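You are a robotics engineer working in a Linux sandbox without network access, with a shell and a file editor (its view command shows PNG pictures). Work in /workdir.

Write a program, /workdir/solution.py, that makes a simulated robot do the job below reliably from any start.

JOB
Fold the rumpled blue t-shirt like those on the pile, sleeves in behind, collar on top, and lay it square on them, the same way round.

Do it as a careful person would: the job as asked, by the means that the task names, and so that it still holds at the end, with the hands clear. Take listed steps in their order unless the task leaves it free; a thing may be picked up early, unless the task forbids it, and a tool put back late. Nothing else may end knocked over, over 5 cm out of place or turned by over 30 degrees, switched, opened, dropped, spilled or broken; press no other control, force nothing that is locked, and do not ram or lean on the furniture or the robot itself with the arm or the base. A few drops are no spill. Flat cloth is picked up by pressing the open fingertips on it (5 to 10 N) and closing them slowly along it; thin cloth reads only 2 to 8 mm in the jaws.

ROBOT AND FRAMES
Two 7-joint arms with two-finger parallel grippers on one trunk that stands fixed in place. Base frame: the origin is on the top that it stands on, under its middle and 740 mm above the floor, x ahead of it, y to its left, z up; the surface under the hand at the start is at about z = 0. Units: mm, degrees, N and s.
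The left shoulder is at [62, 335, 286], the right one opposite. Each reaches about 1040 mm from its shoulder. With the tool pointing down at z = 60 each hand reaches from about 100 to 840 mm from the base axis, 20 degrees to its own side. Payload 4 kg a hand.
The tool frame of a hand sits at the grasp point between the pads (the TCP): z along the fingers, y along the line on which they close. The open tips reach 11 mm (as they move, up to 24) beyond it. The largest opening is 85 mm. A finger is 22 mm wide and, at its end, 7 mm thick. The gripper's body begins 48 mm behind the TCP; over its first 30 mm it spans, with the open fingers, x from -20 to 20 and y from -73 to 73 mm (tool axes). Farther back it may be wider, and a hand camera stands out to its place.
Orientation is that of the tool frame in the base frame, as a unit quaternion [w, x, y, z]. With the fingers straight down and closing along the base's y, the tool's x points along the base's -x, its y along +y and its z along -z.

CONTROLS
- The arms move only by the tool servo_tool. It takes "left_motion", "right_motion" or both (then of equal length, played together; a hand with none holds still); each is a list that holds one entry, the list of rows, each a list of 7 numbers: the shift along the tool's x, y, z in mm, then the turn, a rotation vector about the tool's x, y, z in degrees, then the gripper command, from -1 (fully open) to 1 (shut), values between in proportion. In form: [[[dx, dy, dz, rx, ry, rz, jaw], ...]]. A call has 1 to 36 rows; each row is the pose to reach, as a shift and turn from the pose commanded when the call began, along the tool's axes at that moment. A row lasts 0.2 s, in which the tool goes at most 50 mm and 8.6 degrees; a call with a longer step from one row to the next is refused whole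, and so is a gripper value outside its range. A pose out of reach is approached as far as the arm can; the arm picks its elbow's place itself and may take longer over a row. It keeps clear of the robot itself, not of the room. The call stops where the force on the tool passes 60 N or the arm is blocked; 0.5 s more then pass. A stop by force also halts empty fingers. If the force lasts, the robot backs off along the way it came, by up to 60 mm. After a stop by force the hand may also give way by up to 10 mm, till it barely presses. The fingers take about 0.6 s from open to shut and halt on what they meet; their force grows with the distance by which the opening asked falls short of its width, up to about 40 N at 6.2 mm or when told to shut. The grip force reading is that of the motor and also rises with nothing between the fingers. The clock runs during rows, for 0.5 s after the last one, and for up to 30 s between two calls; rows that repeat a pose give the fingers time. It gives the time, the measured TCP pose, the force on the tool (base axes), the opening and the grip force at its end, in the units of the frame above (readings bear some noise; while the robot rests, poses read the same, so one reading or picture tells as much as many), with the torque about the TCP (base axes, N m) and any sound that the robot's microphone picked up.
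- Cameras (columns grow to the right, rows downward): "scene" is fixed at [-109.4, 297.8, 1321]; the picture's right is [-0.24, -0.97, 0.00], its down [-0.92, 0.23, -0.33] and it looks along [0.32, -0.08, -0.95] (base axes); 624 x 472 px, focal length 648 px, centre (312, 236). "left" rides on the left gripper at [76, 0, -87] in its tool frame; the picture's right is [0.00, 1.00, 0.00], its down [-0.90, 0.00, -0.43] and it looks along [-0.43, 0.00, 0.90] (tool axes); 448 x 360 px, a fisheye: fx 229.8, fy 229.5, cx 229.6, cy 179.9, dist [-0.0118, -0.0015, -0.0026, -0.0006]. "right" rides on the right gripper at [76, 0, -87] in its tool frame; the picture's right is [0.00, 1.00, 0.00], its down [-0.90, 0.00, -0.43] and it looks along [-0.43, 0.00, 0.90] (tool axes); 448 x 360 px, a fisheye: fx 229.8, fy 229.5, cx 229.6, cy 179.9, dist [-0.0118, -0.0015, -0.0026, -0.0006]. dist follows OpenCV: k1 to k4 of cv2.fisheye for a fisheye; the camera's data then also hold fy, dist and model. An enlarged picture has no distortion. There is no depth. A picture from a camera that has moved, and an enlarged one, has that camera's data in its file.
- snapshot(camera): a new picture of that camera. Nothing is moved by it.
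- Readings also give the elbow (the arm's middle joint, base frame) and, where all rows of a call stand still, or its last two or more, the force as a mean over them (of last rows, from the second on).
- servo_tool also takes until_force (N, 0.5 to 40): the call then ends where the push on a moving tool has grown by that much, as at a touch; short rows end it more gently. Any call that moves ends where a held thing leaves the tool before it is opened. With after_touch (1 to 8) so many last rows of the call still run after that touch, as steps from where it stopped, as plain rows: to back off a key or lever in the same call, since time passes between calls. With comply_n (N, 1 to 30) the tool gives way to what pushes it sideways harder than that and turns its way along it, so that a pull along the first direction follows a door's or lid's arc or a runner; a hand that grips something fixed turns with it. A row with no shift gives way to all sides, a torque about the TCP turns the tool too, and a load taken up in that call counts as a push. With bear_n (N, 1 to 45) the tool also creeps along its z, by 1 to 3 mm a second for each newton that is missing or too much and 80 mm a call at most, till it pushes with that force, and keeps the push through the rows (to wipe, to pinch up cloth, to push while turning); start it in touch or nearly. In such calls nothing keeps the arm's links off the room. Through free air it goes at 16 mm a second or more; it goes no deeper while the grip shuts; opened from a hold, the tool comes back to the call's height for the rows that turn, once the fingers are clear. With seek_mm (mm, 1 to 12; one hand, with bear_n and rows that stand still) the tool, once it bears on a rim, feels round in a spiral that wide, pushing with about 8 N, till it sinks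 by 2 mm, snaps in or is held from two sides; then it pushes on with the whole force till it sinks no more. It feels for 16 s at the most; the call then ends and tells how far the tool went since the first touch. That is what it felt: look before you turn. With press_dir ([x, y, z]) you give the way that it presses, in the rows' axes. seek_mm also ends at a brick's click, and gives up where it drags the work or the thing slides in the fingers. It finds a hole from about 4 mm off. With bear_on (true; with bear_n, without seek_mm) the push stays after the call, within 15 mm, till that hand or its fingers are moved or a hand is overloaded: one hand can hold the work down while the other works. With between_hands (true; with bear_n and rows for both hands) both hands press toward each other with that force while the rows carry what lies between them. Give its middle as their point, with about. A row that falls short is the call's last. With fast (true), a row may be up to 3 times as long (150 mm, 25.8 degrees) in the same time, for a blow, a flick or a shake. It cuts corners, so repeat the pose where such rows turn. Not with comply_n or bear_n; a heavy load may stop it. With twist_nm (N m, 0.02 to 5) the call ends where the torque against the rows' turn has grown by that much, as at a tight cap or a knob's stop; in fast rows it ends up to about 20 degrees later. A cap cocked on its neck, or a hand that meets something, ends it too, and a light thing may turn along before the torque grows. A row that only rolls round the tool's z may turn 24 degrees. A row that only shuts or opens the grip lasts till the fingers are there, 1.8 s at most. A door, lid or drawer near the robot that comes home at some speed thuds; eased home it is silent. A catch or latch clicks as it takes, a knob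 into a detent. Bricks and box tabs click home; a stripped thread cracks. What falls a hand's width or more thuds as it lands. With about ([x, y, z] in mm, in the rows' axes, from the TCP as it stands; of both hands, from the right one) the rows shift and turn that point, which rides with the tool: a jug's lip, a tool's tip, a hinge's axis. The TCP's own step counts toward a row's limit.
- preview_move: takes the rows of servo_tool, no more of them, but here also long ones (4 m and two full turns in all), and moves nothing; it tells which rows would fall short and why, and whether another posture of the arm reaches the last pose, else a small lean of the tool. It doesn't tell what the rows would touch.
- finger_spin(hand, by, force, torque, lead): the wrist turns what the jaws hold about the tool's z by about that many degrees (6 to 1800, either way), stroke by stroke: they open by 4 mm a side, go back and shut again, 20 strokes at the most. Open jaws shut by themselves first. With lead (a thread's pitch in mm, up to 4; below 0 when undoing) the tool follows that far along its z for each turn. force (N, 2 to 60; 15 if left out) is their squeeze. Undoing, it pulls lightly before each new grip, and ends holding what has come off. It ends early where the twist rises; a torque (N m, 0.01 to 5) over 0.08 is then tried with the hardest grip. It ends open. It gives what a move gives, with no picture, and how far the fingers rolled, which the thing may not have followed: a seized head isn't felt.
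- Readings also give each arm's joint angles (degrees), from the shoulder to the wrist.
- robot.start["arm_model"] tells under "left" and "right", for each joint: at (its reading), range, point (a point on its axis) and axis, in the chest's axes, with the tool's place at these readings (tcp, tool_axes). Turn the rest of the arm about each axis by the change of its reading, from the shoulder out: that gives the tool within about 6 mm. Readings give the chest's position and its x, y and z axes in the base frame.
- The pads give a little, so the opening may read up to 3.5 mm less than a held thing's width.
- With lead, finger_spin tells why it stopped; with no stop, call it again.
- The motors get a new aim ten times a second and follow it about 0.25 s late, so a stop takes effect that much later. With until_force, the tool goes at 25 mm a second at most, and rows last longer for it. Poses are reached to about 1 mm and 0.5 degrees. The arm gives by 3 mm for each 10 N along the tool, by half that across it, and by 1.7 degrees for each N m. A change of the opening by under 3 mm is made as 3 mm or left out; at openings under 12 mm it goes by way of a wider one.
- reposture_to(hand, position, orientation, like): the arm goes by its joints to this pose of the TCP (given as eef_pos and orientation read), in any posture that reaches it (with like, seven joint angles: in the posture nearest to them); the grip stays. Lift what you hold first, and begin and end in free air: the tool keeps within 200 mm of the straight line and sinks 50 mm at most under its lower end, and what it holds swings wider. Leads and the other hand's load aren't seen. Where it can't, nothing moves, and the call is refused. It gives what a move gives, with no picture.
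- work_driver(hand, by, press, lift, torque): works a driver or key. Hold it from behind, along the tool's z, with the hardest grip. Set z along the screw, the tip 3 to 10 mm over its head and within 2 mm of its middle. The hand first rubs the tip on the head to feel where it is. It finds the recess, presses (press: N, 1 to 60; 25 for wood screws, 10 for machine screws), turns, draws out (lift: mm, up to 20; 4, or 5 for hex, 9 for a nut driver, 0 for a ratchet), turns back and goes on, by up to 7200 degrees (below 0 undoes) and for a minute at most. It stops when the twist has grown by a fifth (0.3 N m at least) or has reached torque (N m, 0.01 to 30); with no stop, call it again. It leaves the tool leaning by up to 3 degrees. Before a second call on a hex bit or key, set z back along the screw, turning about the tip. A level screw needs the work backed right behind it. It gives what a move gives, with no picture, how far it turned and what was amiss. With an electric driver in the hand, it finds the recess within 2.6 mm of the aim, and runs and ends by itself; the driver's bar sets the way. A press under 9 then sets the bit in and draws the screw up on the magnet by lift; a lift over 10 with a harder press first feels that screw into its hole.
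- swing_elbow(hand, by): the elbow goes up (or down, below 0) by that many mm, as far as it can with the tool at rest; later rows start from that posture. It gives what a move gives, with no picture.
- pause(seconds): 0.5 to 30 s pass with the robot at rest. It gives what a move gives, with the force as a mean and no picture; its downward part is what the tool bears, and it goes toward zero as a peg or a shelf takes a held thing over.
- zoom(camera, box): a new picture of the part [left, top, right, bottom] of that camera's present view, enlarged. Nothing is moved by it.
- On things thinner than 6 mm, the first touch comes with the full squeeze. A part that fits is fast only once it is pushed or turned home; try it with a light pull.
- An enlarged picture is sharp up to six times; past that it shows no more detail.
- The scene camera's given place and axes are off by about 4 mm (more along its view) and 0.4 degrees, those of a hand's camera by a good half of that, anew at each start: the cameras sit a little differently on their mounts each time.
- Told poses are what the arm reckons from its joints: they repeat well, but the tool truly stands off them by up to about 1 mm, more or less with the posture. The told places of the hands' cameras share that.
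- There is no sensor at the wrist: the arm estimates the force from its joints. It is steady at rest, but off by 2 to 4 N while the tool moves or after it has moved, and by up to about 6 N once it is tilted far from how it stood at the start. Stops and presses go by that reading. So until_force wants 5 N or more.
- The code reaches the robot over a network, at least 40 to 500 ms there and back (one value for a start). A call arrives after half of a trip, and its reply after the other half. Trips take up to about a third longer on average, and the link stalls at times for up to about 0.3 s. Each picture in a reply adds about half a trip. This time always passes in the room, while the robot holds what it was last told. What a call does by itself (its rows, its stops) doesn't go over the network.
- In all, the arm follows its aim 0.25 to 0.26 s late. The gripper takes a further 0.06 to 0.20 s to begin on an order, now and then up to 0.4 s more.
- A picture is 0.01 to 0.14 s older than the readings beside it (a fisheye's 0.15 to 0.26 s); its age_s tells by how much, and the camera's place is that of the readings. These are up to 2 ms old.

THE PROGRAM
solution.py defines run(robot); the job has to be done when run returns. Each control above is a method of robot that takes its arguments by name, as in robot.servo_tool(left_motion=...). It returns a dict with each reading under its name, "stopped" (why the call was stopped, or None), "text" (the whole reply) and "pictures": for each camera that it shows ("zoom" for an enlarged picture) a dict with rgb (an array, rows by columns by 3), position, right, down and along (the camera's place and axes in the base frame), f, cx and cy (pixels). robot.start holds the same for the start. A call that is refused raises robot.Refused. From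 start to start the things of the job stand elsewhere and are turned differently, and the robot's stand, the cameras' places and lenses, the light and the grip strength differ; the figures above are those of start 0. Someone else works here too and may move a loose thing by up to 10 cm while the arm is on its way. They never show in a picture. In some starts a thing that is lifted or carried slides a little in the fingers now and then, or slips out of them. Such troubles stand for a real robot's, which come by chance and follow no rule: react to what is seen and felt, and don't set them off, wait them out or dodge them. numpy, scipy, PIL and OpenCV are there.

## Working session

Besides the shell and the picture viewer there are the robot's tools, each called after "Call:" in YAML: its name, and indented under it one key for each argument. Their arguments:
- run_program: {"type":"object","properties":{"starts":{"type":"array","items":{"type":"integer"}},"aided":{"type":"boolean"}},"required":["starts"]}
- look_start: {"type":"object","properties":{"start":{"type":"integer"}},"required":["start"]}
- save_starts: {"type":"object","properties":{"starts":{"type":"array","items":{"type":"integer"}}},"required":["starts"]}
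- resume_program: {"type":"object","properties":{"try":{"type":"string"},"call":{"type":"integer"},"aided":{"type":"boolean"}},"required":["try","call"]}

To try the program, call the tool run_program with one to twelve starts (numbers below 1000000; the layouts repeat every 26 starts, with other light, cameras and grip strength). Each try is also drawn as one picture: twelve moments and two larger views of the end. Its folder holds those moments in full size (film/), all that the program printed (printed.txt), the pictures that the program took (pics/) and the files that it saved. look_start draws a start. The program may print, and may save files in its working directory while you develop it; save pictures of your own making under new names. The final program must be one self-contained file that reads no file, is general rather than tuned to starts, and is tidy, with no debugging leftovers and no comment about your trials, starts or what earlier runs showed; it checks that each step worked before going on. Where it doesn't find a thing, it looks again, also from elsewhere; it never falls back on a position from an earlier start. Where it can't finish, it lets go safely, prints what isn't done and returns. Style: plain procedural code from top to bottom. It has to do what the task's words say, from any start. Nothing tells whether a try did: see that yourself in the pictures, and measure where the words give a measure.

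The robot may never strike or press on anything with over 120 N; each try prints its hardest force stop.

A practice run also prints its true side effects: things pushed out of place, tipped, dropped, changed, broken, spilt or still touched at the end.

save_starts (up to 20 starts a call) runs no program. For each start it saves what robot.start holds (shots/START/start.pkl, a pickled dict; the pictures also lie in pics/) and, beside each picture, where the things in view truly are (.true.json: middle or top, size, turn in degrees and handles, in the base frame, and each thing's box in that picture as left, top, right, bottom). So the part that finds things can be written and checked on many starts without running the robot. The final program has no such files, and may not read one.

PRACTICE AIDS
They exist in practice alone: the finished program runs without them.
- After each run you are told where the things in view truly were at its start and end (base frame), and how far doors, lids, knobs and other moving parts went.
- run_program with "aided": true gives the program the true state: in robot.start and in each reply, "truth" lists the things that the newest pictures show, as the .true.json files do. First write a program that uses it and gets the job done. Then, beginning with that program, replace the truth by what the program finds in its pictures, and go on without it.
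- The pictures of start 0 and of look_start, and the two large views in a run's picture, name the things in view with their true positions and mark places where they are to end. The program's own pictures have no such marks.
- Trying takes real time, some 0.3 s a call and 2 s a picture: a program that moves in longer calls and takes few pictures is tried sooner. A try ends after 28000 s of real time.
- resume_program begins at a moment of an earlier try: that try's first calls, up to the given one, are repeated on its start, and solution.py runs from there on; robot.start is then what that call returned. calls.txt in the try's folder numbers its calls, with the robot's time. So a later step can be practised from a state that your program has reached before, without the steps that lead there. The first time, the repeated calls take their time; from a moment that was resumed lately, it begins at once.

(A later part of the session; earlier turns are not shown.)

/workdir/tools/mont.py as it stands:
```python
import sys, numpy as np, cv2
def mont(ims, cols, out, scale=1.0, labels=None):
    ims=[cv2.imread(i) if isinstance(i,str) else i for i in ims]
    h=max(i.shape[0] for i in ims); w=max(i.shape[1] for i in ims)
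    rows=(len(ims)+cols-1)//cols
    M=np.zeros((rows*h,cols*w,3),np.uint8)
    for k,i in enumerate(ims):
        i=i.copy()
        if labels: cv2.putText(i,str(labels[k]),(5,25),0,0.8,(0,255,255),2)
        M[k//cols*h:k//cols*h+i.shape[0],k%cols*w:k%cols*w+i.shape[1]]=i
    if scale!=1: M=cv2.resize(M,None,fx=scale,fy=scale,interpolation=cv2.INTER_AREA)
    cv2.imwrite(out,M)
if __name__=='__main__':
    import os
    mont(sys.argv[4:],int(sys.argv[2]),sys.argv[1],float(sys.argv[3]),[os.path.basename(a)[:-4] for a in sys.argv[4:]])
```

View /workdir/view/a.png

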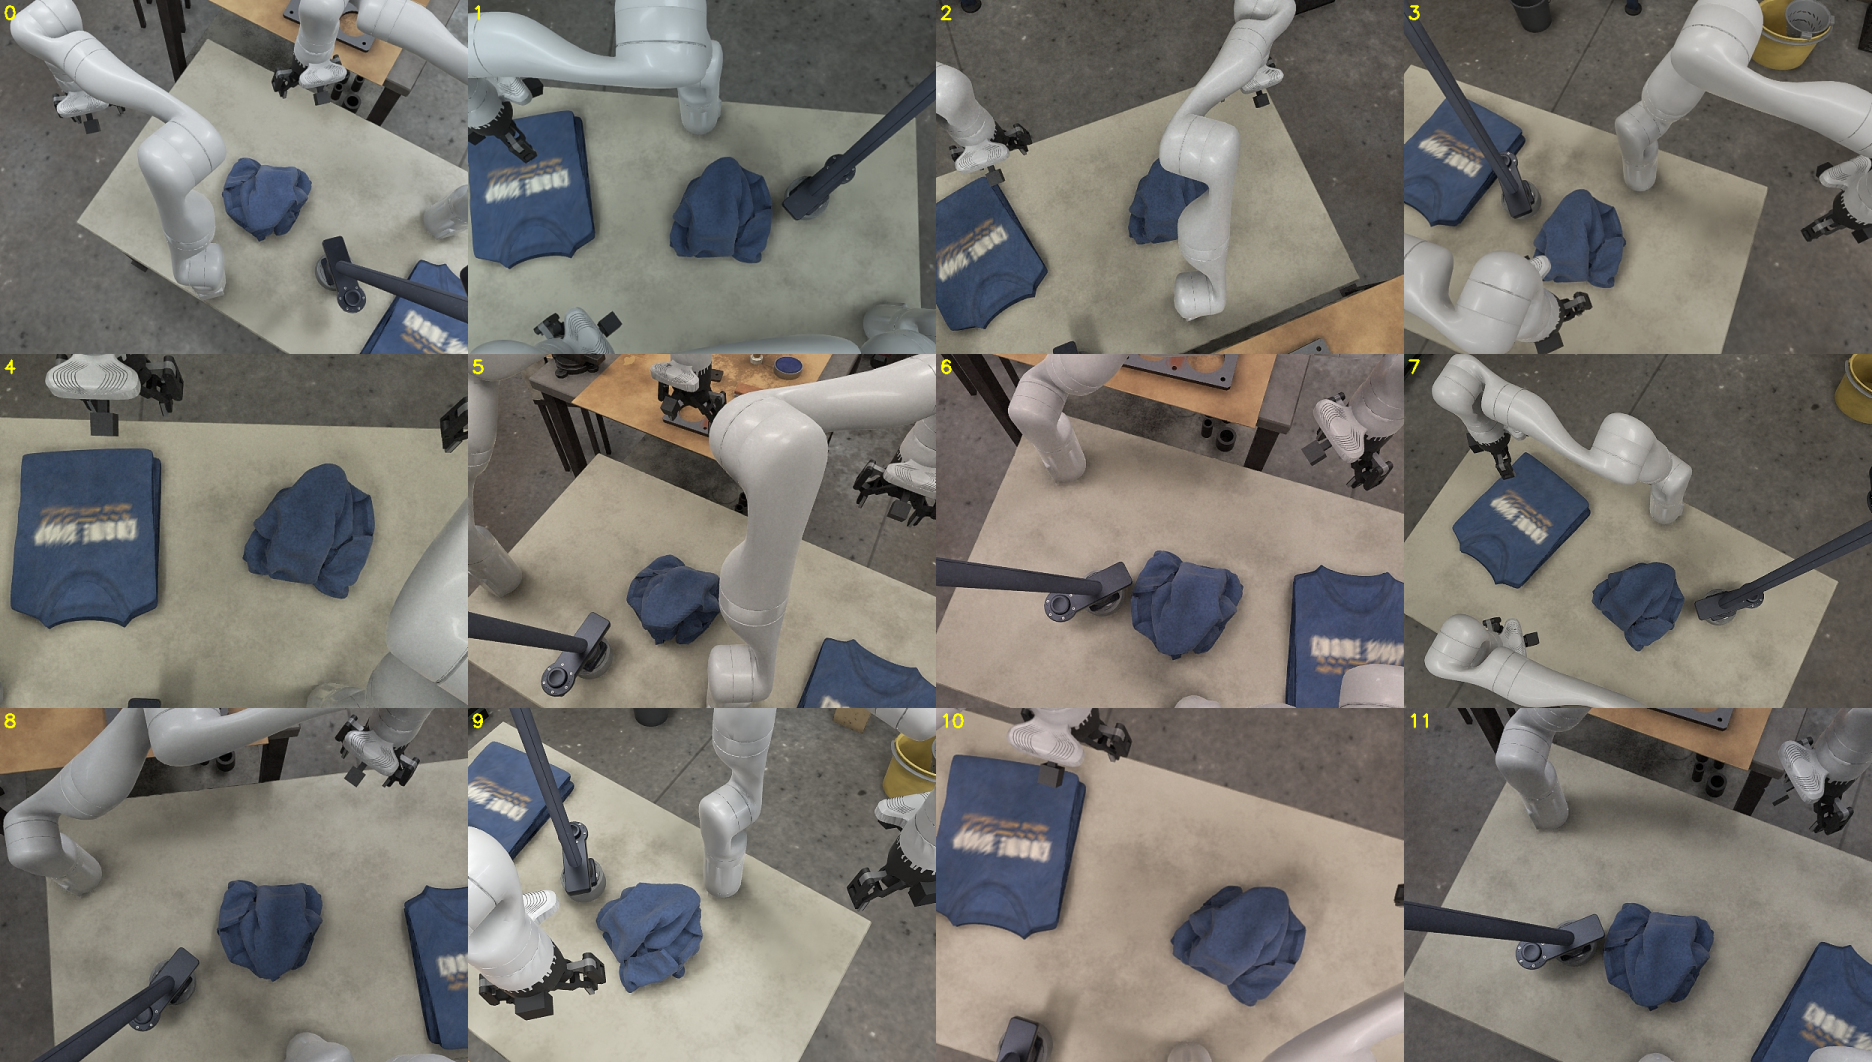

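View /workdir/view/b.png

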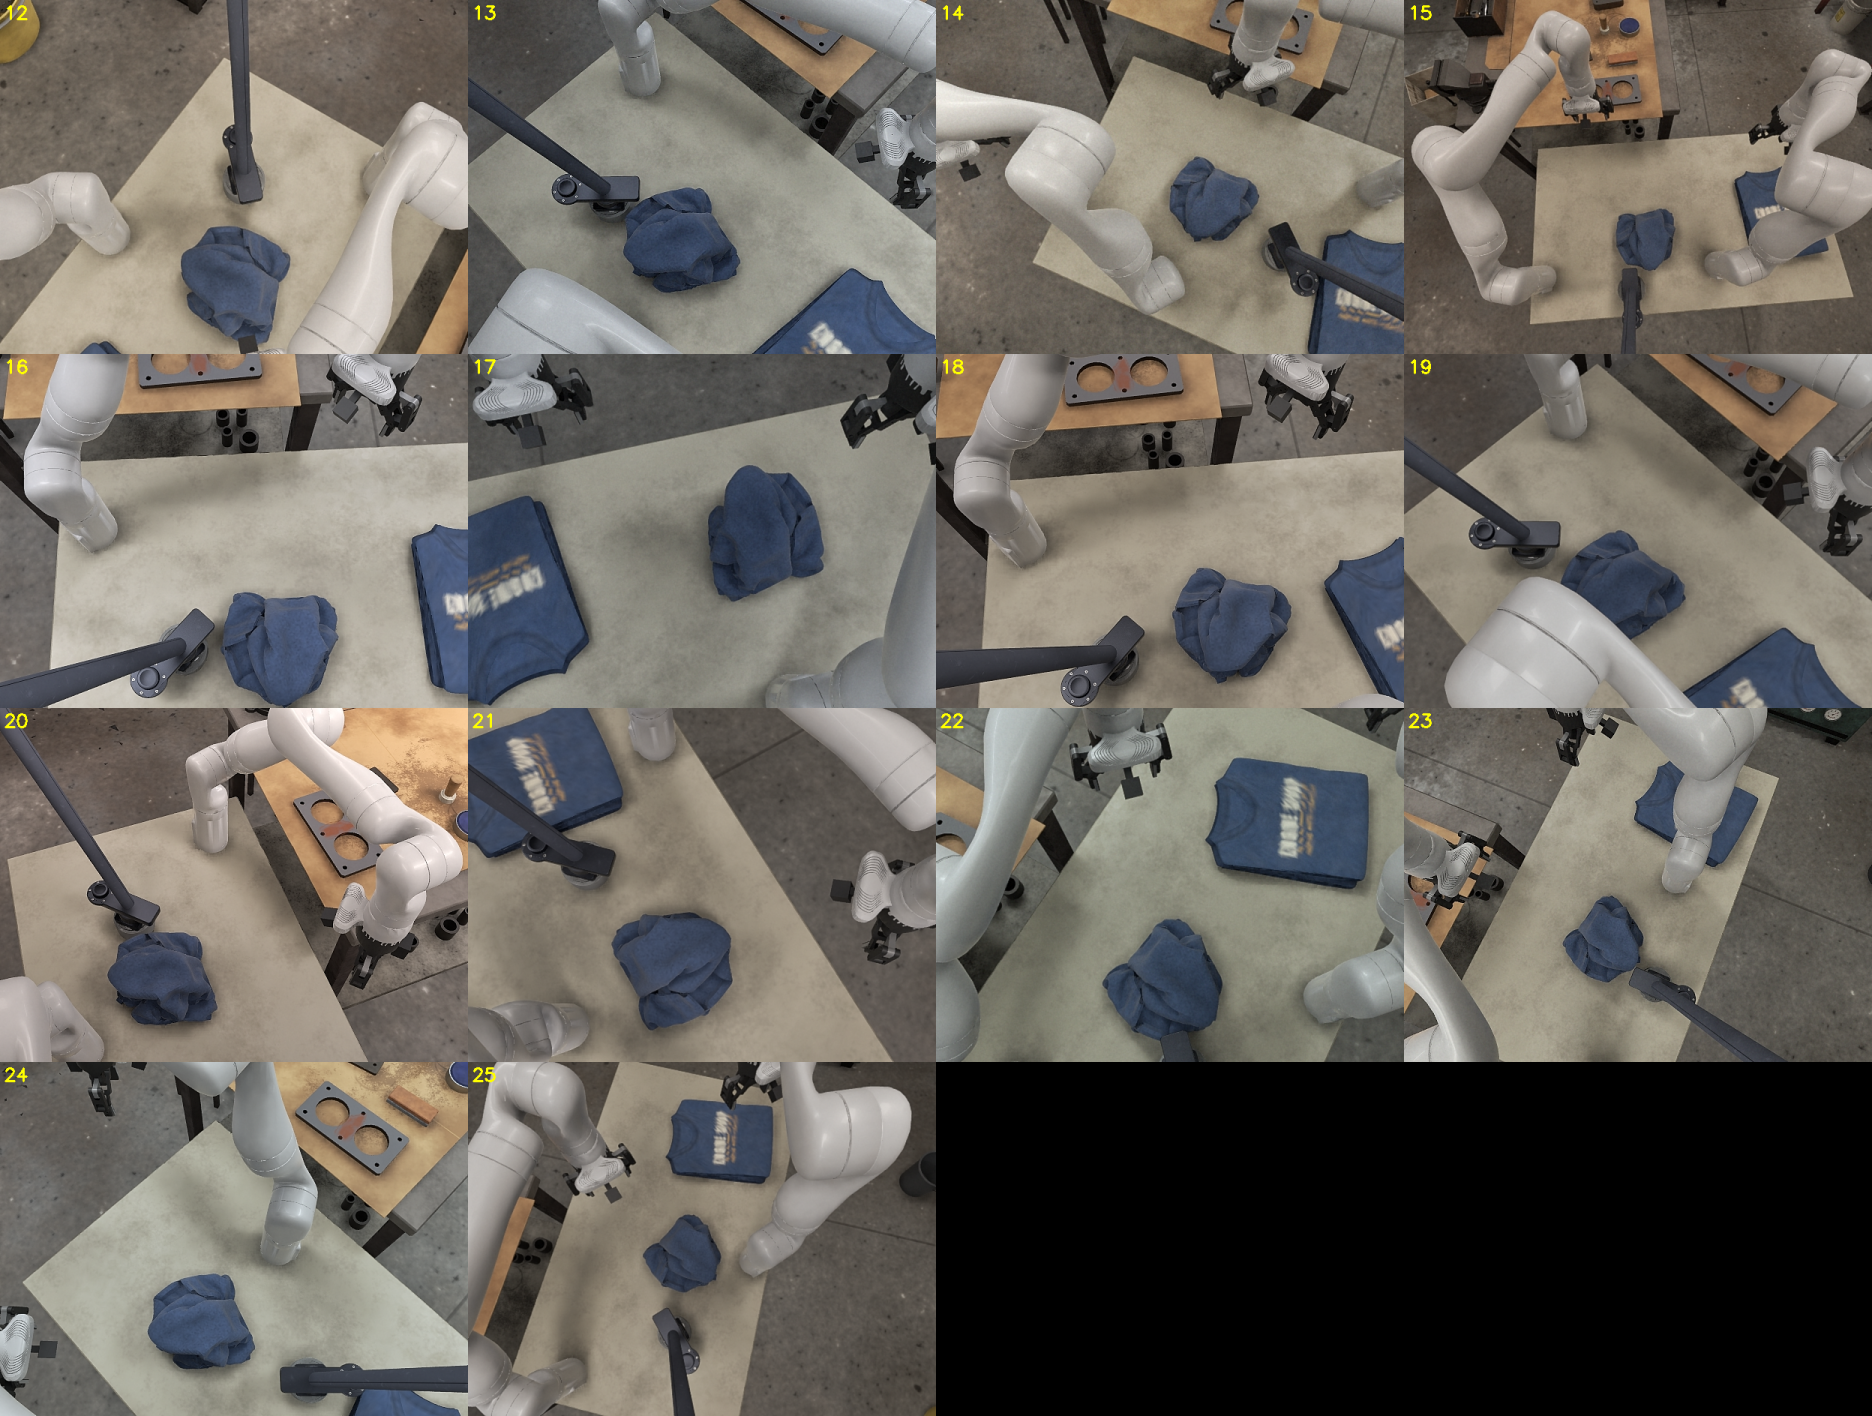

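```bash
cd /workdir; cat > tools/geo.py <<'E'
import numpy as np, cv2, json, pickle
def loadpic(path):
    p=json.load(open(path[:-4]+'.json'))
    p={k:(np.array(v,float) if isinstance(v,list) else v) for k,v in p.items()}
    p['rgb']=cv2.imread(path)[:,:,::-1].copy()
    return p
def project(p,P):
    d=np.asarray(P,float)-p['position']
    x=d@p['right'];y=d@p['down'];z=d@p['along']
    if p.get('model')=='fisheye':
        r=np.hypot(x,y)+1e-9; th=np.arctan2(r,z); k=p['dist']
        t2=th*th
        td=th*(1+t2*(k[0]+t2*(k[1]+t2*(k[2]+t2*k[3]))))
        td=np.where(th<1.3,td,10)
        return np.stack([p['cx']+p['f']*td*x/r,p['cy']+p['fy']*td*y/r],-1)
    z=np.where(z>1,z,1e-3)
    return np.stack([p['cx']+p['f']*x/z,p['cy']+p['f']*y/z],-1)
def ortho(p,z=0,x0=-500,x1=900,y0=-1000,y1=700,res=2.0):
    xs=np.arange(x1,x0,-res);ys=np.arange(y1,y0,-res)
    X,Y=np.meshgrid(xs,ys,indexing='ij')
    uv=project(p,np.stack([X,Y,np.full_like(X,z)],-1)).astype(np.float32)
    im=cv2.remap(p['rgb'],uv[...,0],uv[...,1],cv2.INTER_LINEAR)
    h,w=p['rgb'].shape[:2]
    ok=(uv[...,0]>=0)&(uv[...,0]<w-1)&(uv[...,1]>=0)&(uv[...,1]<h-1)
    return im,ok
def grid(im,x0=-500,x1=900,y0=-1000,y1=700,res=2.0,step=200):
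    im=np.ascontiguousarray(im)
    for x in range(int(np.ceil(x0/step))*step,int(x1),step):
        r=int((x1-x)/res); cv2.line(im,(0,r),(im.shape[1],r),(0,255,0) if x else (0,0,255),1); cv2.putText(im,str(x),(2,r-2),0,0.45,(0,255,255),1)
    for y in range(int(np.ceil(y0/step))*step,int(y1),step):
        c=int((y1-y)/res); cv2.line(im,(c,0),(c,im.shape[0]),(0,255,0) if y else (0,0,255),1); cv2.putText(im,str(y),(c+2,im.shape[0]-4),0,0.45,(0,255,255),1)
    return im
E
python3 -c "
import sys; sys.path.insert(0,'tools')
from geo import *
from mont import mont
ims=[]
for i in range(26):
    s=pickle.load(open(f'shots/{i}/start.pkl','rb'))
    out=None
    for c in ['left','right','scene']:
        im,ok=ortho(s['pictures'][c],res=3)
        if out is None: out=im
        else:
            ok&=im.max(-1)>25 if c!='scene' else ok
            out[ok]=im[ok]
    ims.append(grid(out[:,:,::-1],res=3))
mont(ims[:9],3,'view/a.png',1,list(range(9)))
mont(ims[9:18],3,'view/b.png',1,list(range(9,18)))
mont(ims[18:],3,'view/c.png',1,list(range(18,26)))
"
```

```text
(no output)
```

View /workdir/view/a.png

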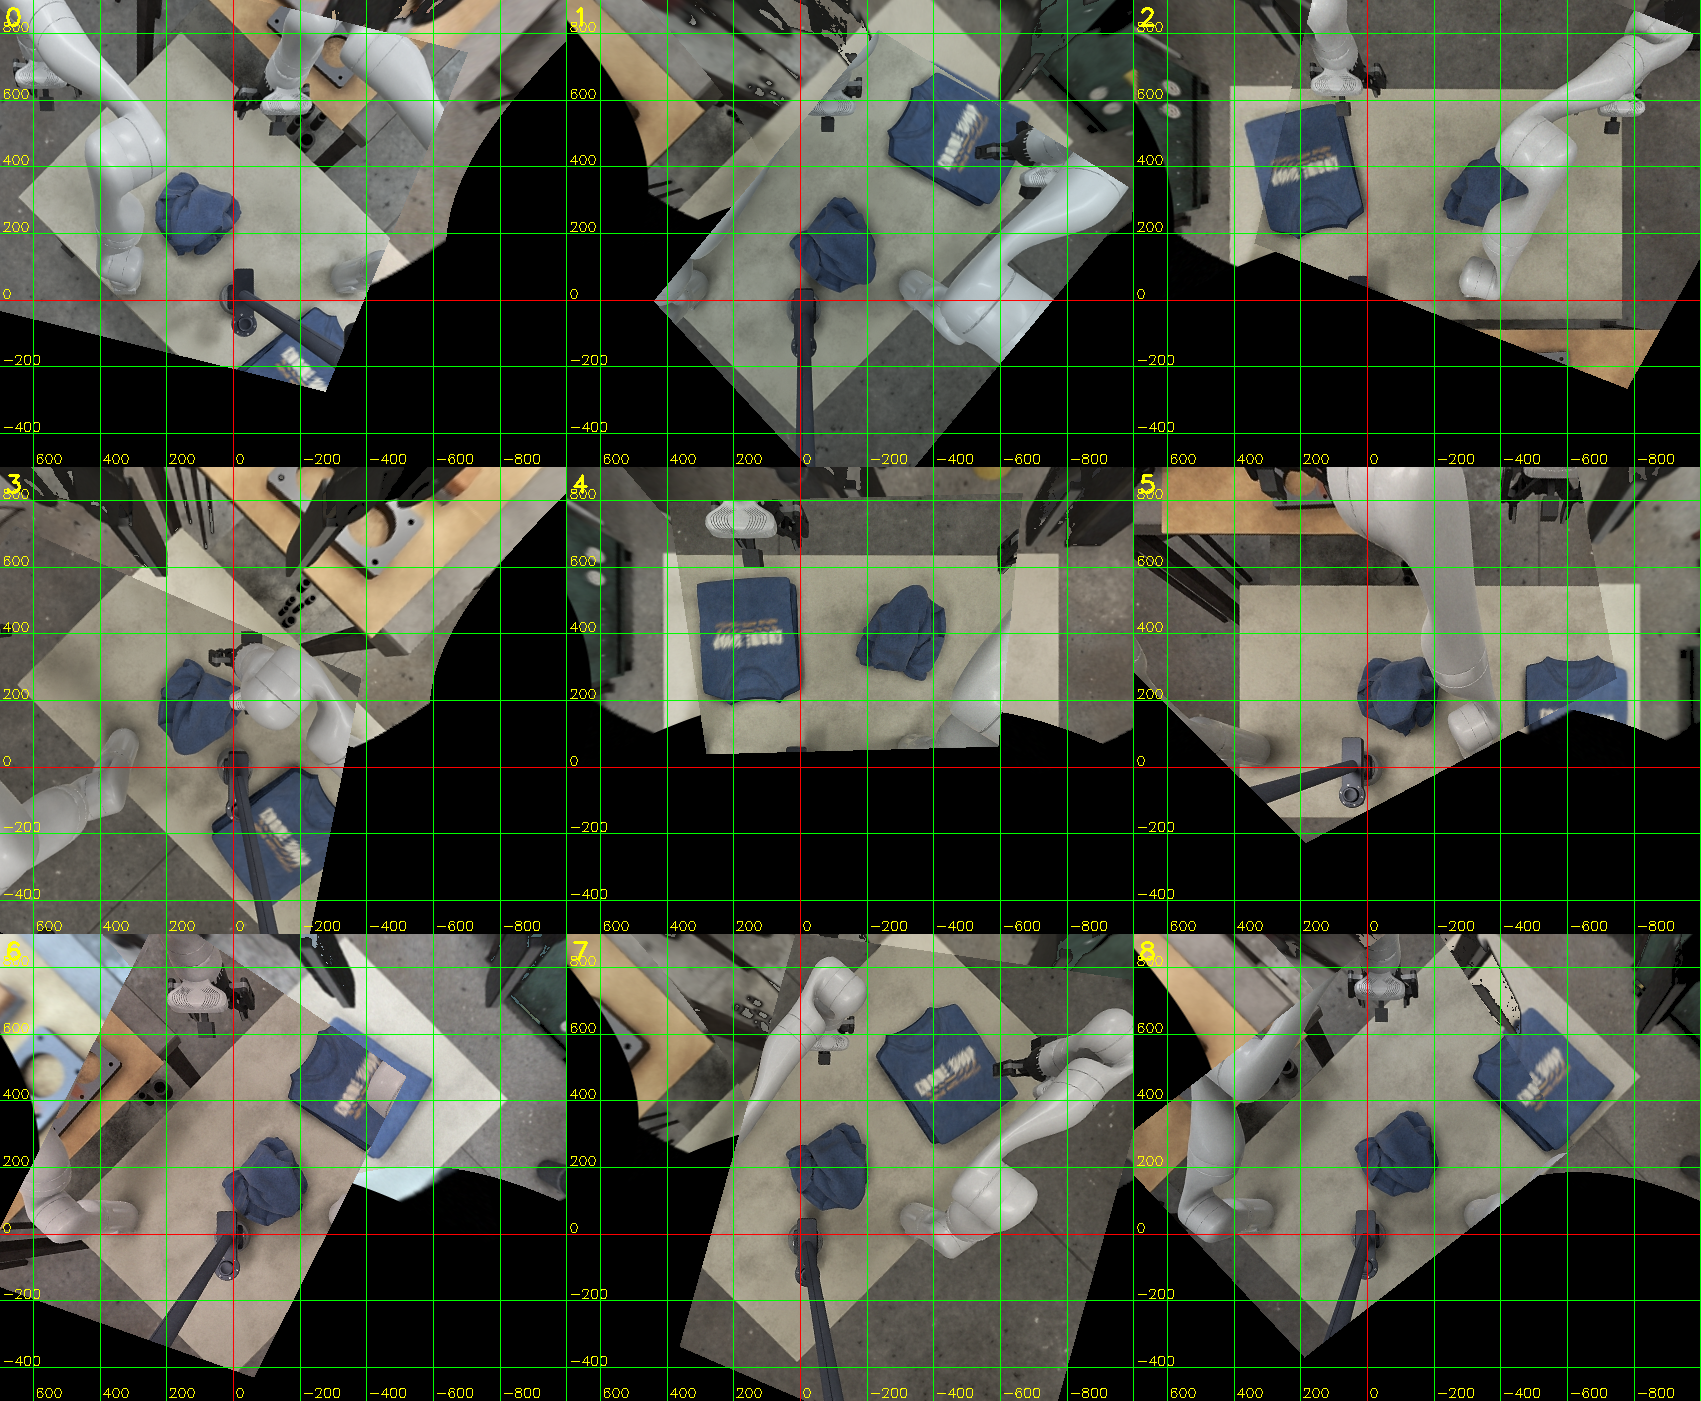

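View /workdir/view/b.png

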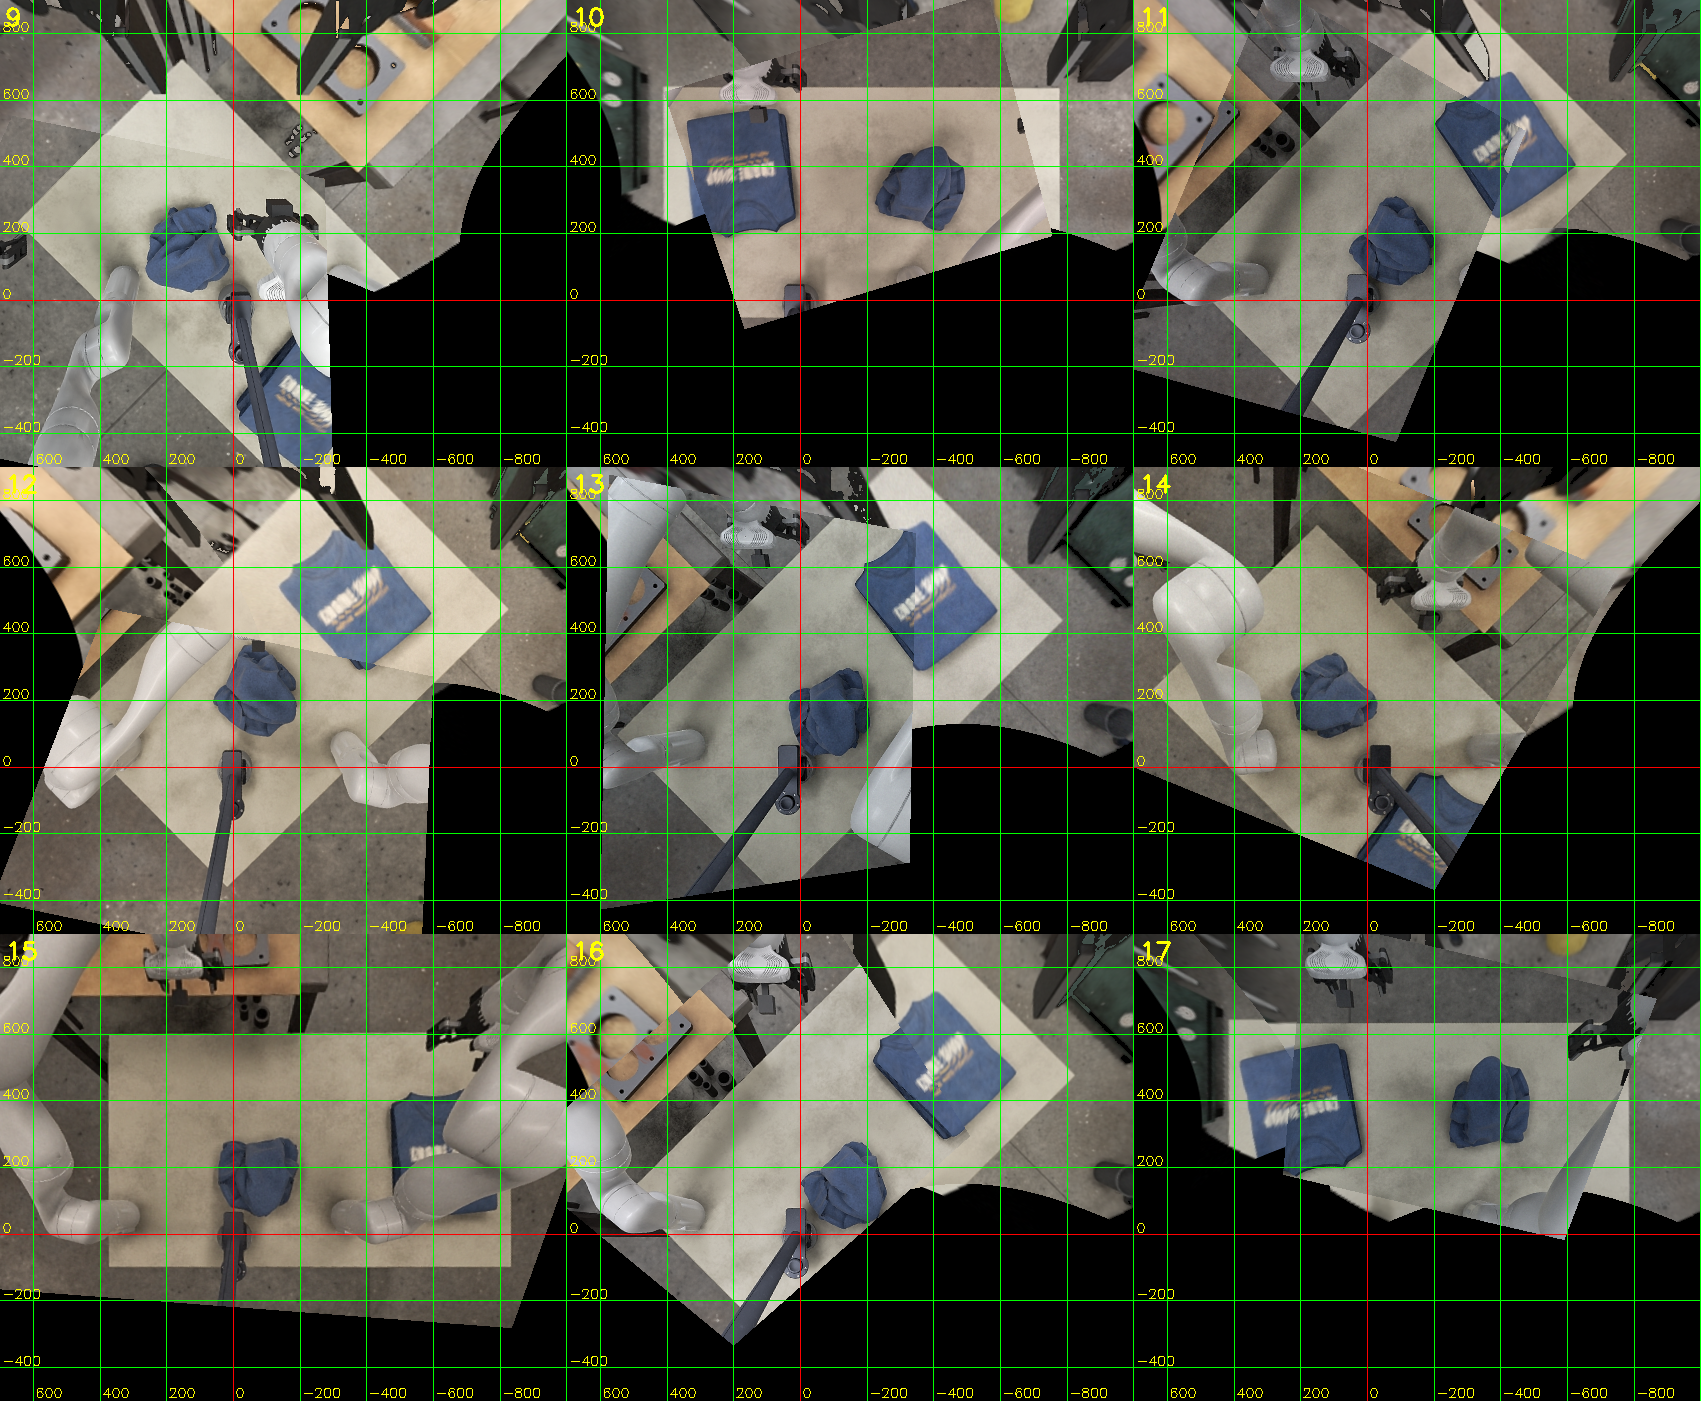

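View /workdir/view/c.png

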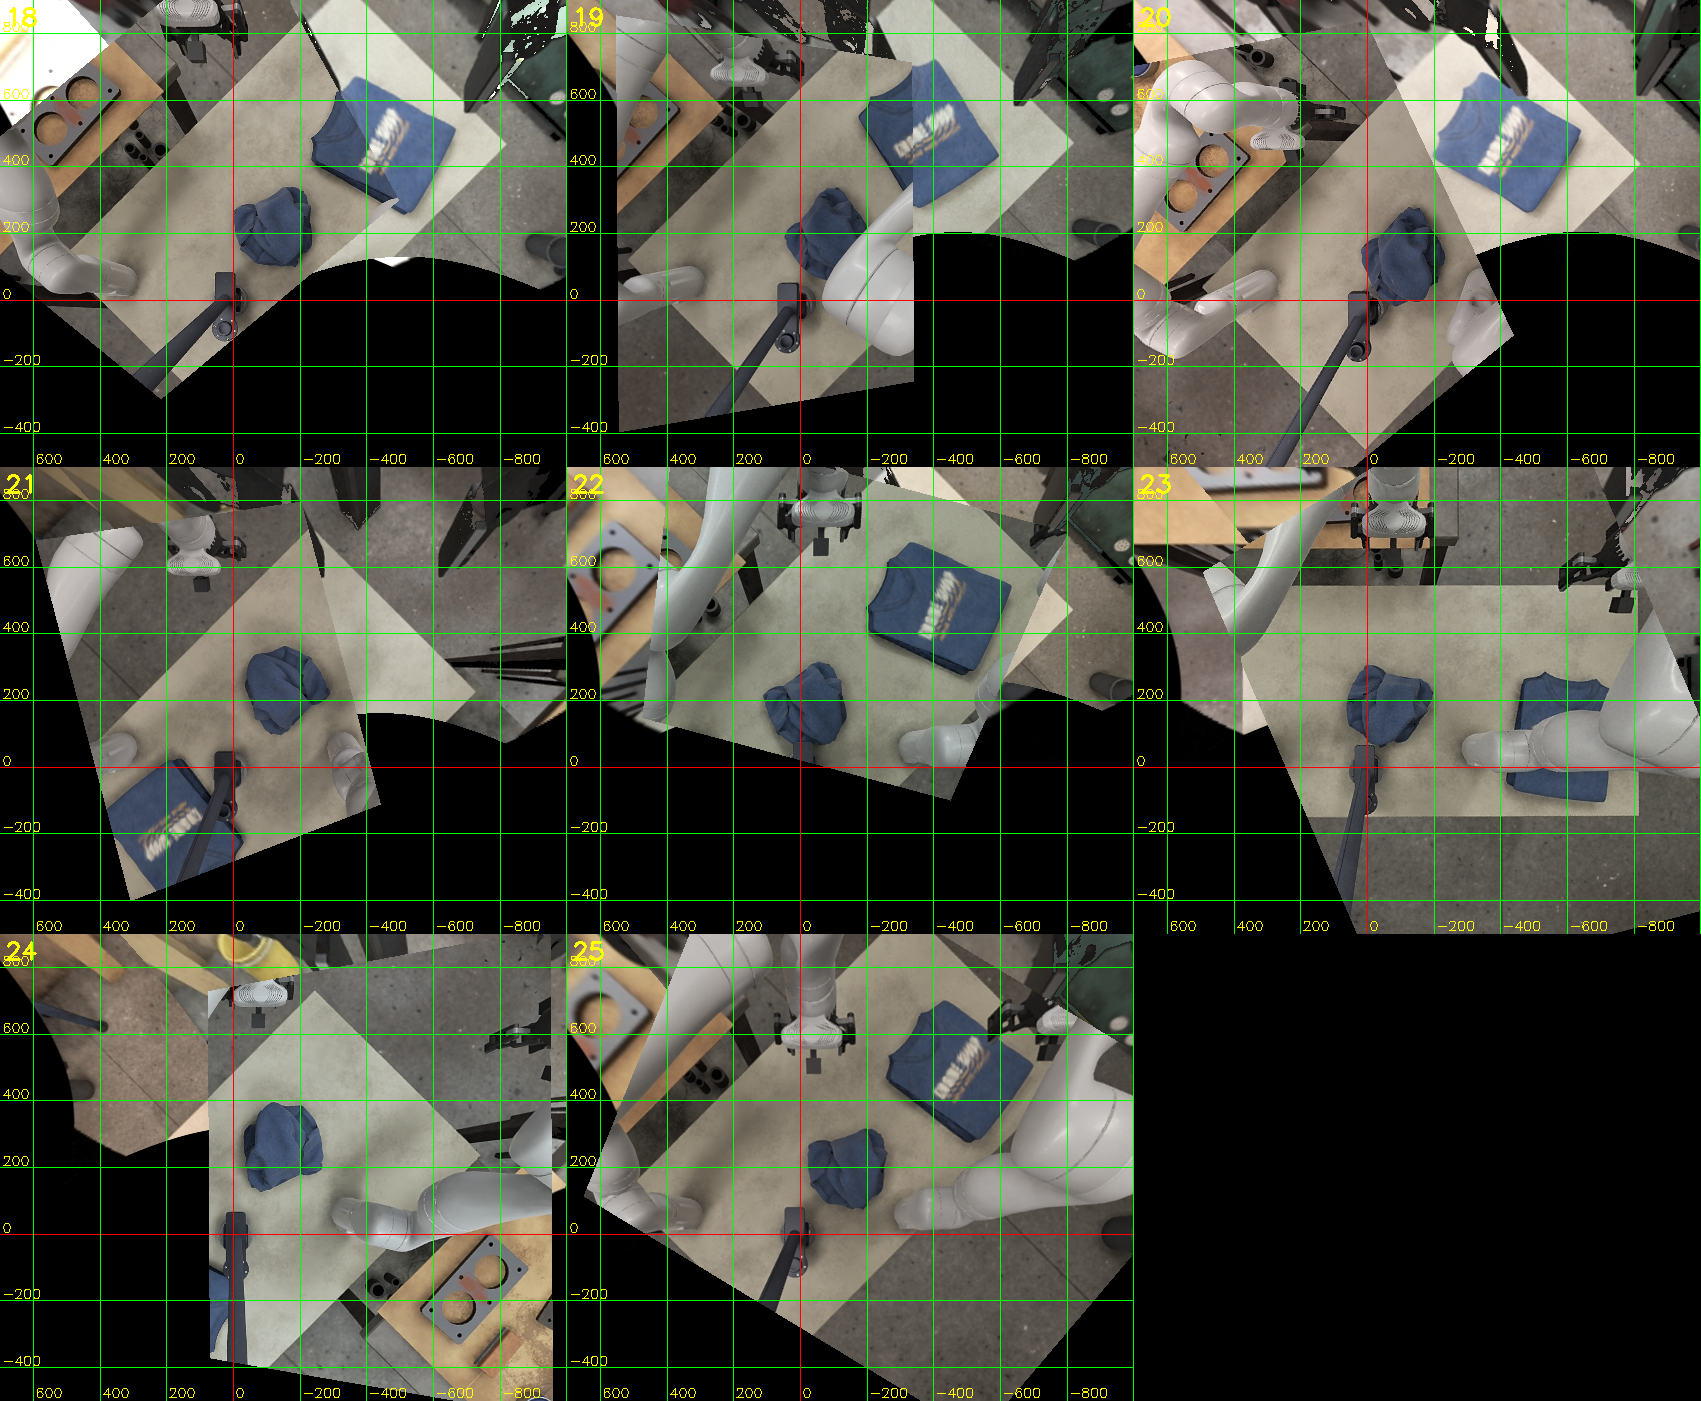

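```bash
cd /workdir; which gcc g++ cc clang tcc rustc go; python3 -c "import numba" ; python3 -c "import torch"; python3 -c "import matplotlib"; python3 -c "import sklearn"; python3 -c "import skimage"; ls $(python3 -c "import numpy,os;print(os.path.dirname(os.path.dirname(numpy.__file__)))"); lscpu | head -20
mkdir -p exp; cat > exp/lib.py <<'E'
import time, json, pickle
import numpy as np, cv2
from scipy.spatial.transform import Rotation as Rot
HANDS=('left','right')
class S: pass
def quat(q): return Rot.from_quat([q[1],q[2],q[3],q[0]]).as_matrix()
def Rz(a): return Rot.from_euler('z',a,degrees=True).as_matrix()
DOWN=np.diag([-1.,1,-1])
def down(yaw=0,tilt=0,roll=0):
    # tilt>0: fingers point along heading yaw
    return Rz(yaw)@Rot.from_euler('y',-tilt,degrees=True).as_matrix()@DOWN@Rz(roll)
def init(robot):
    S.robot=robot; S.last=robot.start; S.cmd={}; S.jaw={}; S.t0=time.time(); S.n=0
    for h in HANDS:
        S.cmd[h]=meas(h); o=S.last[h+'_opening']; S.jaw[h]=1.0 if o<25 else 1-2*min(o,85)/85
def meas(h): return np.array(S.last[h+'_eef_pos'],float),quat(S.last[h+'_orientation'])
def note(r,tag=''):
    S.last={**S.last,**r}; S.n+=1
    print(S.n,tag,'t',r.get('t'),'real %.0f'%(time.time()-S.t0),'stop',r.get('stopped'),*[(h[0],S.last[h+'_eef_pos'],S.last[h+'_contact_force'],S.last[h+'_opening']) for h in HANDS],list(r.get('pictures',{}) or {}))
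    if r.get('truth'): print('    truth',[ {k:t[k] for k in ('own_corners','neck','lies_open','top_z') if k in t} for t in r['truth'] if t['name']=='blue t-shirt'])
def play(paths,tag='',**kw):
    n=max(len(p) for p in paths.values())
    paths={h:list(p)+[p[-1]]*(n-len(p)) for h,p in paths.items()}
    for i in range(0,n,36):
        args={}
        for h,p in paths.items():
            p0,R0=S.cmd[h]
            args[h+'_motion']=[[[*map(float,R0.T@(q-p0)),*map(float,Rot.from_matrix(R0.T@R).as_rotvec(degrees=True)),float(j)] for q,R,j in p[i:i+36]]]
        r=S.robot.servo_tool(**args,**kw); note(r,tag)
        for h,p in paths.items():
            q,R,j=p[i:i+36][-1]; S.jaw[h]=j; m=meas(h)
            off=np.linalg.norm(m[0]-q)>4 or Rot.from_matrix(m[1].T@R).magnitude()>0.05
            if off: print('   OFF',h,np.round(m[0]-q),round(np.degrees(Rot.from_matrix(m[1].T@R).magnitude()),1),S.last[h+'_joint angles'],repr(r['text'][-300:]))
            S.cmd[h]=m if (off or r['stopped'] or kw.get('bear_n')) else (q,R)
        if r['stopped']: break
    return r
def line(a,b,n):
    rv=Rot.from_matrix(a[1].T@b[1]).as_rotvec()
    return [(a[0]+(b[0]-a[0])*t,a[1]@Rot.from_rotvec(rv*t).as_matrix(),a[2]+(b[2]-a[2])*t) for t in np.arange(1,n+1)/n]
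def move(*legs,step=45,tag='',hold=0,**kw):
    # each leg: {hand:(pos,R,jaw)} with None for unchanged
    hs=[h for h in HANDS if any(h in l for l in legs)]
    cur={h:(*S.cmd[h],S.jaw[h]) for h in hs}; paths={h:[] for h in hs}
    for l in legs:
        nxt={}; n=l.get('n',1)
        for h in hs:
            g=tuple(l.get(h,()))+(None,)*3
            nxt[h]=(cur[h][0] if g[0] is None else np.array(g[0],float),cur[h][1] if g[1] is None else g[1],cur[h][2] if g[2] is None else g[2])
            n=max(n,np.linalg.norm(nxt[h][0]-cur[h][0])/l.get('step',step),np.degrees(Rot.from_matrix(cur[h][1].T@nxt[h][1]).magnitude())/(24 if kw.get('fast') else 8))
        n=int(np.ceil(n))
        for h in hs: paths[h]+=line(cur[h],nxt[h],n)
        cur=nxt
    for h in hs: paths[h]+=[paths[h][-1]]*hold
    return play(paths,tag,**kw)
def snap(c):
    r=S.robot.snapshot(camera=c); note(r,'snap '+c); return r['pictures'][c]
def zoom(c,box):
    r=S.robot.zoom(camera=c,box=box); note(r,'zoom '+c); return r['pictures']['zoom']
def project(p,P):
    d=np.asarray(P,float)-p['position']
    x=d@p['right'];y=d@p['down'];z=d@p['along']
    if p.get('model')=='fisheye':
        r=np.hypot(x,y)+1e-9; th=np.arctan2(r,z); k=p['dist']; t2=th*th
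        td=th*(1+t2*(k[0]+t2*(k[1]+t2*(k[2]+t2*k[3])))); td=np.where(th<1.3,td,10)
        return np.stack([p['cx']+p['f']*td*x/r,p['cy']+p['fy']*td*y/r],-1)
    z=np.where(z>1,z,1e-3)
    return np.stack([p['cx']+p['f']*x/z,p['cy']+p['f']*y/z],-1)
def lookat(eye,target,up=(0,0,1)):
    # tool pose that puts the hand camera at eye looking at target; picture-up near `up`
    a=np.array(target,float)-eye; a/=np.linalg.norm(a)
    r=np.cross(a,up); r/=np.linalg.norm(r); d=np.cross(a,r)
    C=np.array([[0,1,0],[-0.903,0,-0.43],[-0.43,0,0.903]]).T
    R=Rot.from_matrix(np.stack([r,d,a],1)@C.T).as_matrix()
    return np.array(eye,float)-R@[76,0,-87],R
E
cat > mk.sh <<'E'
#!/bin/bash
cd /workdir; cat exp/lib.py "$@" > solution.py; python3 -m py_compile solution.py
E
chmod +x mk.sh
cat > exp/e1.py <<'E'
def run(robot):
    init(robot)
    print(robot.start.get('truth'))
    c=[t for t in robot.start['truth'] if t['name']=='blue t-shirt'][0]['centre']
    r=move({'right':([c[0],c[1],250],down(0),-1)},tag='above')
    print(r['text'], r.keys())
    r=move({'right':([c[0],c[1],60],None,-1)},tag='down')
    r=move({'right':(None,None,1),'n':5},hold=2,tag='shut')
    print(r['text'])
    r=move({'right':([c[0],c[1],400],None,None)},tag='lift')
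    r=move({'right':([c[0],c[1],800],None,None)},tag='lift')
    r=robot.pause(seconds=5); note(r,'pause')
    snap('scene'); snap('left')
E
./mk.sh exp/e1.py
```

```text
OpenGL
PIL
__pycache__
absl
absl_py-2.2.2.dist-info
etils
etils-1.12.0.dist-info
fsspec
fsspec-2024.12.0.dist-info
glfw
glfw-2.10.0.dist-info
importlib_resources
importlib_resources-6.4.4.dist-info
mujoco
mujoco-3.10.0.dist-info
mujoco.libs
numpy
numpy-2.3.5.dist-info
numpy.libs
pillow-12.3.0.dist-info
pillow.libs
pyopengl-3.1.10.dist-info
scipy
scipy-1.16.1.dist-info
scipy.libs
typing_extensions-4.15.0.dist-info
typing_extensions.py
zipp
zipp-3.21.0.dist-info
which: no gcc in (/usr/local/sbin:/usr/local/bin:/usr/sbin:/usr/bin:/sbin:/bin)
which: no g++ in (/usr/local/sbin:/usr/local/bin:/usr/sbin:/usr/bin:/sbin:/bin)
which: no cc in (/usr/local/sbin:/usr/local/bin:/usr/sbin:/usr/bin:/sbin:/bin)
which: no clang in (/usr/local/sbin:/usr/local/bin:/usr/sbin:/usr/bin:/sbin:/bin)
which: no tcc in (/usr/local/sbin:/usr/local/bin:/usr/sbin:/usr/bin:/sbin:/bin)
which: no rustc in (/usr/local/sbin:/usr/local/bin:/usr/sbin:/usr/bin:/sbin:/bin)
which: no go in (/usr/local/sbin:/usr/local/bin:/usr/sbin:/usr/bin:/sbin:/bin)
Traceback (most recent call last):
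  File "<string>", line 1, in <module>
    import numba
ModuleNotFoundError: No module named 'numba'
Traceback (most recent call last):
  File "<string>", line 1, in <module>
    import torch
ModuleNotFoundError: No module named 'torch'
Traceback (most recent call last):
  File "<string>", line 1, in <module>
    import matplotlib
ModuleNotFoundError: No module named 'matplotlib'
Traceback (most recent call last):
  File "<string>", line 1, in <module>
    import sklearn
ModuleNotFoundError: No module named 'sklearn'
Traceback (most recent call last):
  File "<string>", line 1, in <module>
    import skimage
ModuleNotFoundError: No module named 'skimage'
bash: lscpu: command not found
```

Call:
run_program:
  starts: [4]
  aided: true

```text
start 4: the program ran to its end; ended at 19 s after 8 calls; force stops 0; side effects: crew shirt is still touched; picture: runs/004_start4/film.png
truly, at the start (base frame, mm): blue t-shirt middle [402.0, -306.0, 45.0], its own corners (two of the hem, then the upper outer ends) [[414.0, -306.0, 55.0], [384.0, -221.0, 2.0], [415.0, -282.0, 1.0], [277.0, -317.0, 1.0]], the middle of its top edge [364.0, -304.0, 4.0], 13% lying open; folded blue t-shirt middle [377.0, 154.0, 29.0], turned 95.0 degrees; folded blue t-shirt middle [362.0, 145.0, 9.0], turned 92.0 degrees
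truly, at the end (base frame, mm): blue t-shirt middle [413.0, -300.0, 414.0], its own corners (two of the hem, then the upper outer ends) [[413.0, -304.0, 507.0], [361.0, -250.0, 211.0], [466.0, -284.0, 150.0], [296.0, -315.0, 414.0]], the middle of its top edge [359.0, -342.0, 358.0], 9% lying open; folded blue t-shirt middle [377.0, 154.0, 29.0], turned 95.0 degrees; folded blue t-shirt middle [362.0, 145.0, 9.0], turned 92.0 degrees
-1.8, -2.4, 5.1]
right_mean force: [-1.14, -2.31, 5.58]
right_moment: [0.07, -0.28, 0.1]
right_opening: 14.0
right_grasp_force: 34.0
right_joint angles: [29.3, 32.1, 34.6, 126.1, -35.3, 31.2, -148.0]
right_elbow: [260.8, -225.1, 640.0]
right joints allow a turn about the tool's z of: [60.0, -360.0]
chest position: [0.1, -0.1, 285.8]
chest axes: [[1.0, 0.0, 0.0001], [0.0, 1.0, 0.0], [-0.0001, 0.0, 1.0]]
4 lift t 9.8 real 112 stop None ('l', [459.8, -1.7, 386.4], [0.0, 0.1, -0.1], 85.3) ('r', [402.1, -305.8, 400.4], [-1.0, 1.0, -0.5], 13.6) []
    truth [{'own_corners': [[414.0, -304.0, 370.0], [363.0, -243.0, 77.0], [470.0, -277.0, 15.0], [296.0, -311.0, 278.0]], 'neck': [358.0, -341.0, 221.0], 'lies_open': 0.09, 'top_z': 439.0}]
5 lift t 12.5 real 141 stop None ('l', [459.8, -1.8, 386.7], [-0.1, 0.1, 0.0], 85.3) ('r', [400.9, -306.0, 537.8], [-0.2, -0.7, -0.7], 13.6) []
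    truth [{'own_corners': [[413.0, -304.0, 507.0], [361.0, -251.0, 211.0], [467.0, -283.0, 150.0], [296.0, -315.0, 414.0]], 'neck': [360.0, -343.0, 358.0], 'lies_open': 0.09, 'top_z': 577.0}]
   OFF right [  -1.    0. -262.] 0.4 [39.0, 9.4, 47.8, 55.3, -7.9, 117.8, -175.3] " of reach, approached as far as the arm can: row 4 (row 4: joint 6, 7 at its end (1 is at the shoulder); short by 40.0 mm and 1.0 degrees)\nright joints allow a turn about the tool's z of: [0.0, -360.0]\nchest position: [0.1, -0.1, 285.8]\nchest axes: [[1.0, 0.0, 0.0], [0.0, 1.0, 0.0], [0.0, 0.0, 1.0]]"
6 pause t 18.3 real 195 stop None ('l', [459.8, -1.8, 386.6], [0.1, 0.1, -0.1], 85.3) ('r', [401.0, -305.8, 537.7], [-0.2, -0.6, -0.7], 13.6) []
    truth [{'own_corners': [[413.0, -304.0, 507.0], [361.0, -250.0, 211.0], [466.0, -284.0, 150.0], [296.0, -315.0, 414.0]], 'neck': [359.0, -342.0, 358.0], 'lies_open': 0.09, 'top_z': 577.0}]
7 snap scene t None real 201 stop None ('l', [459.8, -1.8, 386.6], [0.1, 0.1, -0.1], 85.3) ('r', [401.0, -305.8, 537.7], [-0.2, -0.6, -0.7], 13.6) ['scene']
    truth [{'own_corners': [[413.0, -304.0, 507.0], [361.0, -250.0, 211.0], [466.0, -284.0, 150.0], [296.0, -315.0, 414.0]], 'neck': [359.0, -342.0, 358.0], 'lies_open': 0.09, 'top_z': 577.0}]
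8 snap left t None real 206 stop None ('l', [459.8, -1.8, 386.6], [0.1, 0.1, -0.1], 85.3) ('r', [401.0, -305.8, 537.7], [-0.2, -0.6, -0.7], 13.6) ['left']
    truth [{'own_corners': [[413.0, -304.0, 507.0], [361.0, -250.0, 211.0], [466.0, -284.0, 150.0], [296.0, -315.0, 414.0]], 'neck': [359.0, -342.0, 358.0], 'lies_open': 0.09, 'top_z': 577.0}]
```

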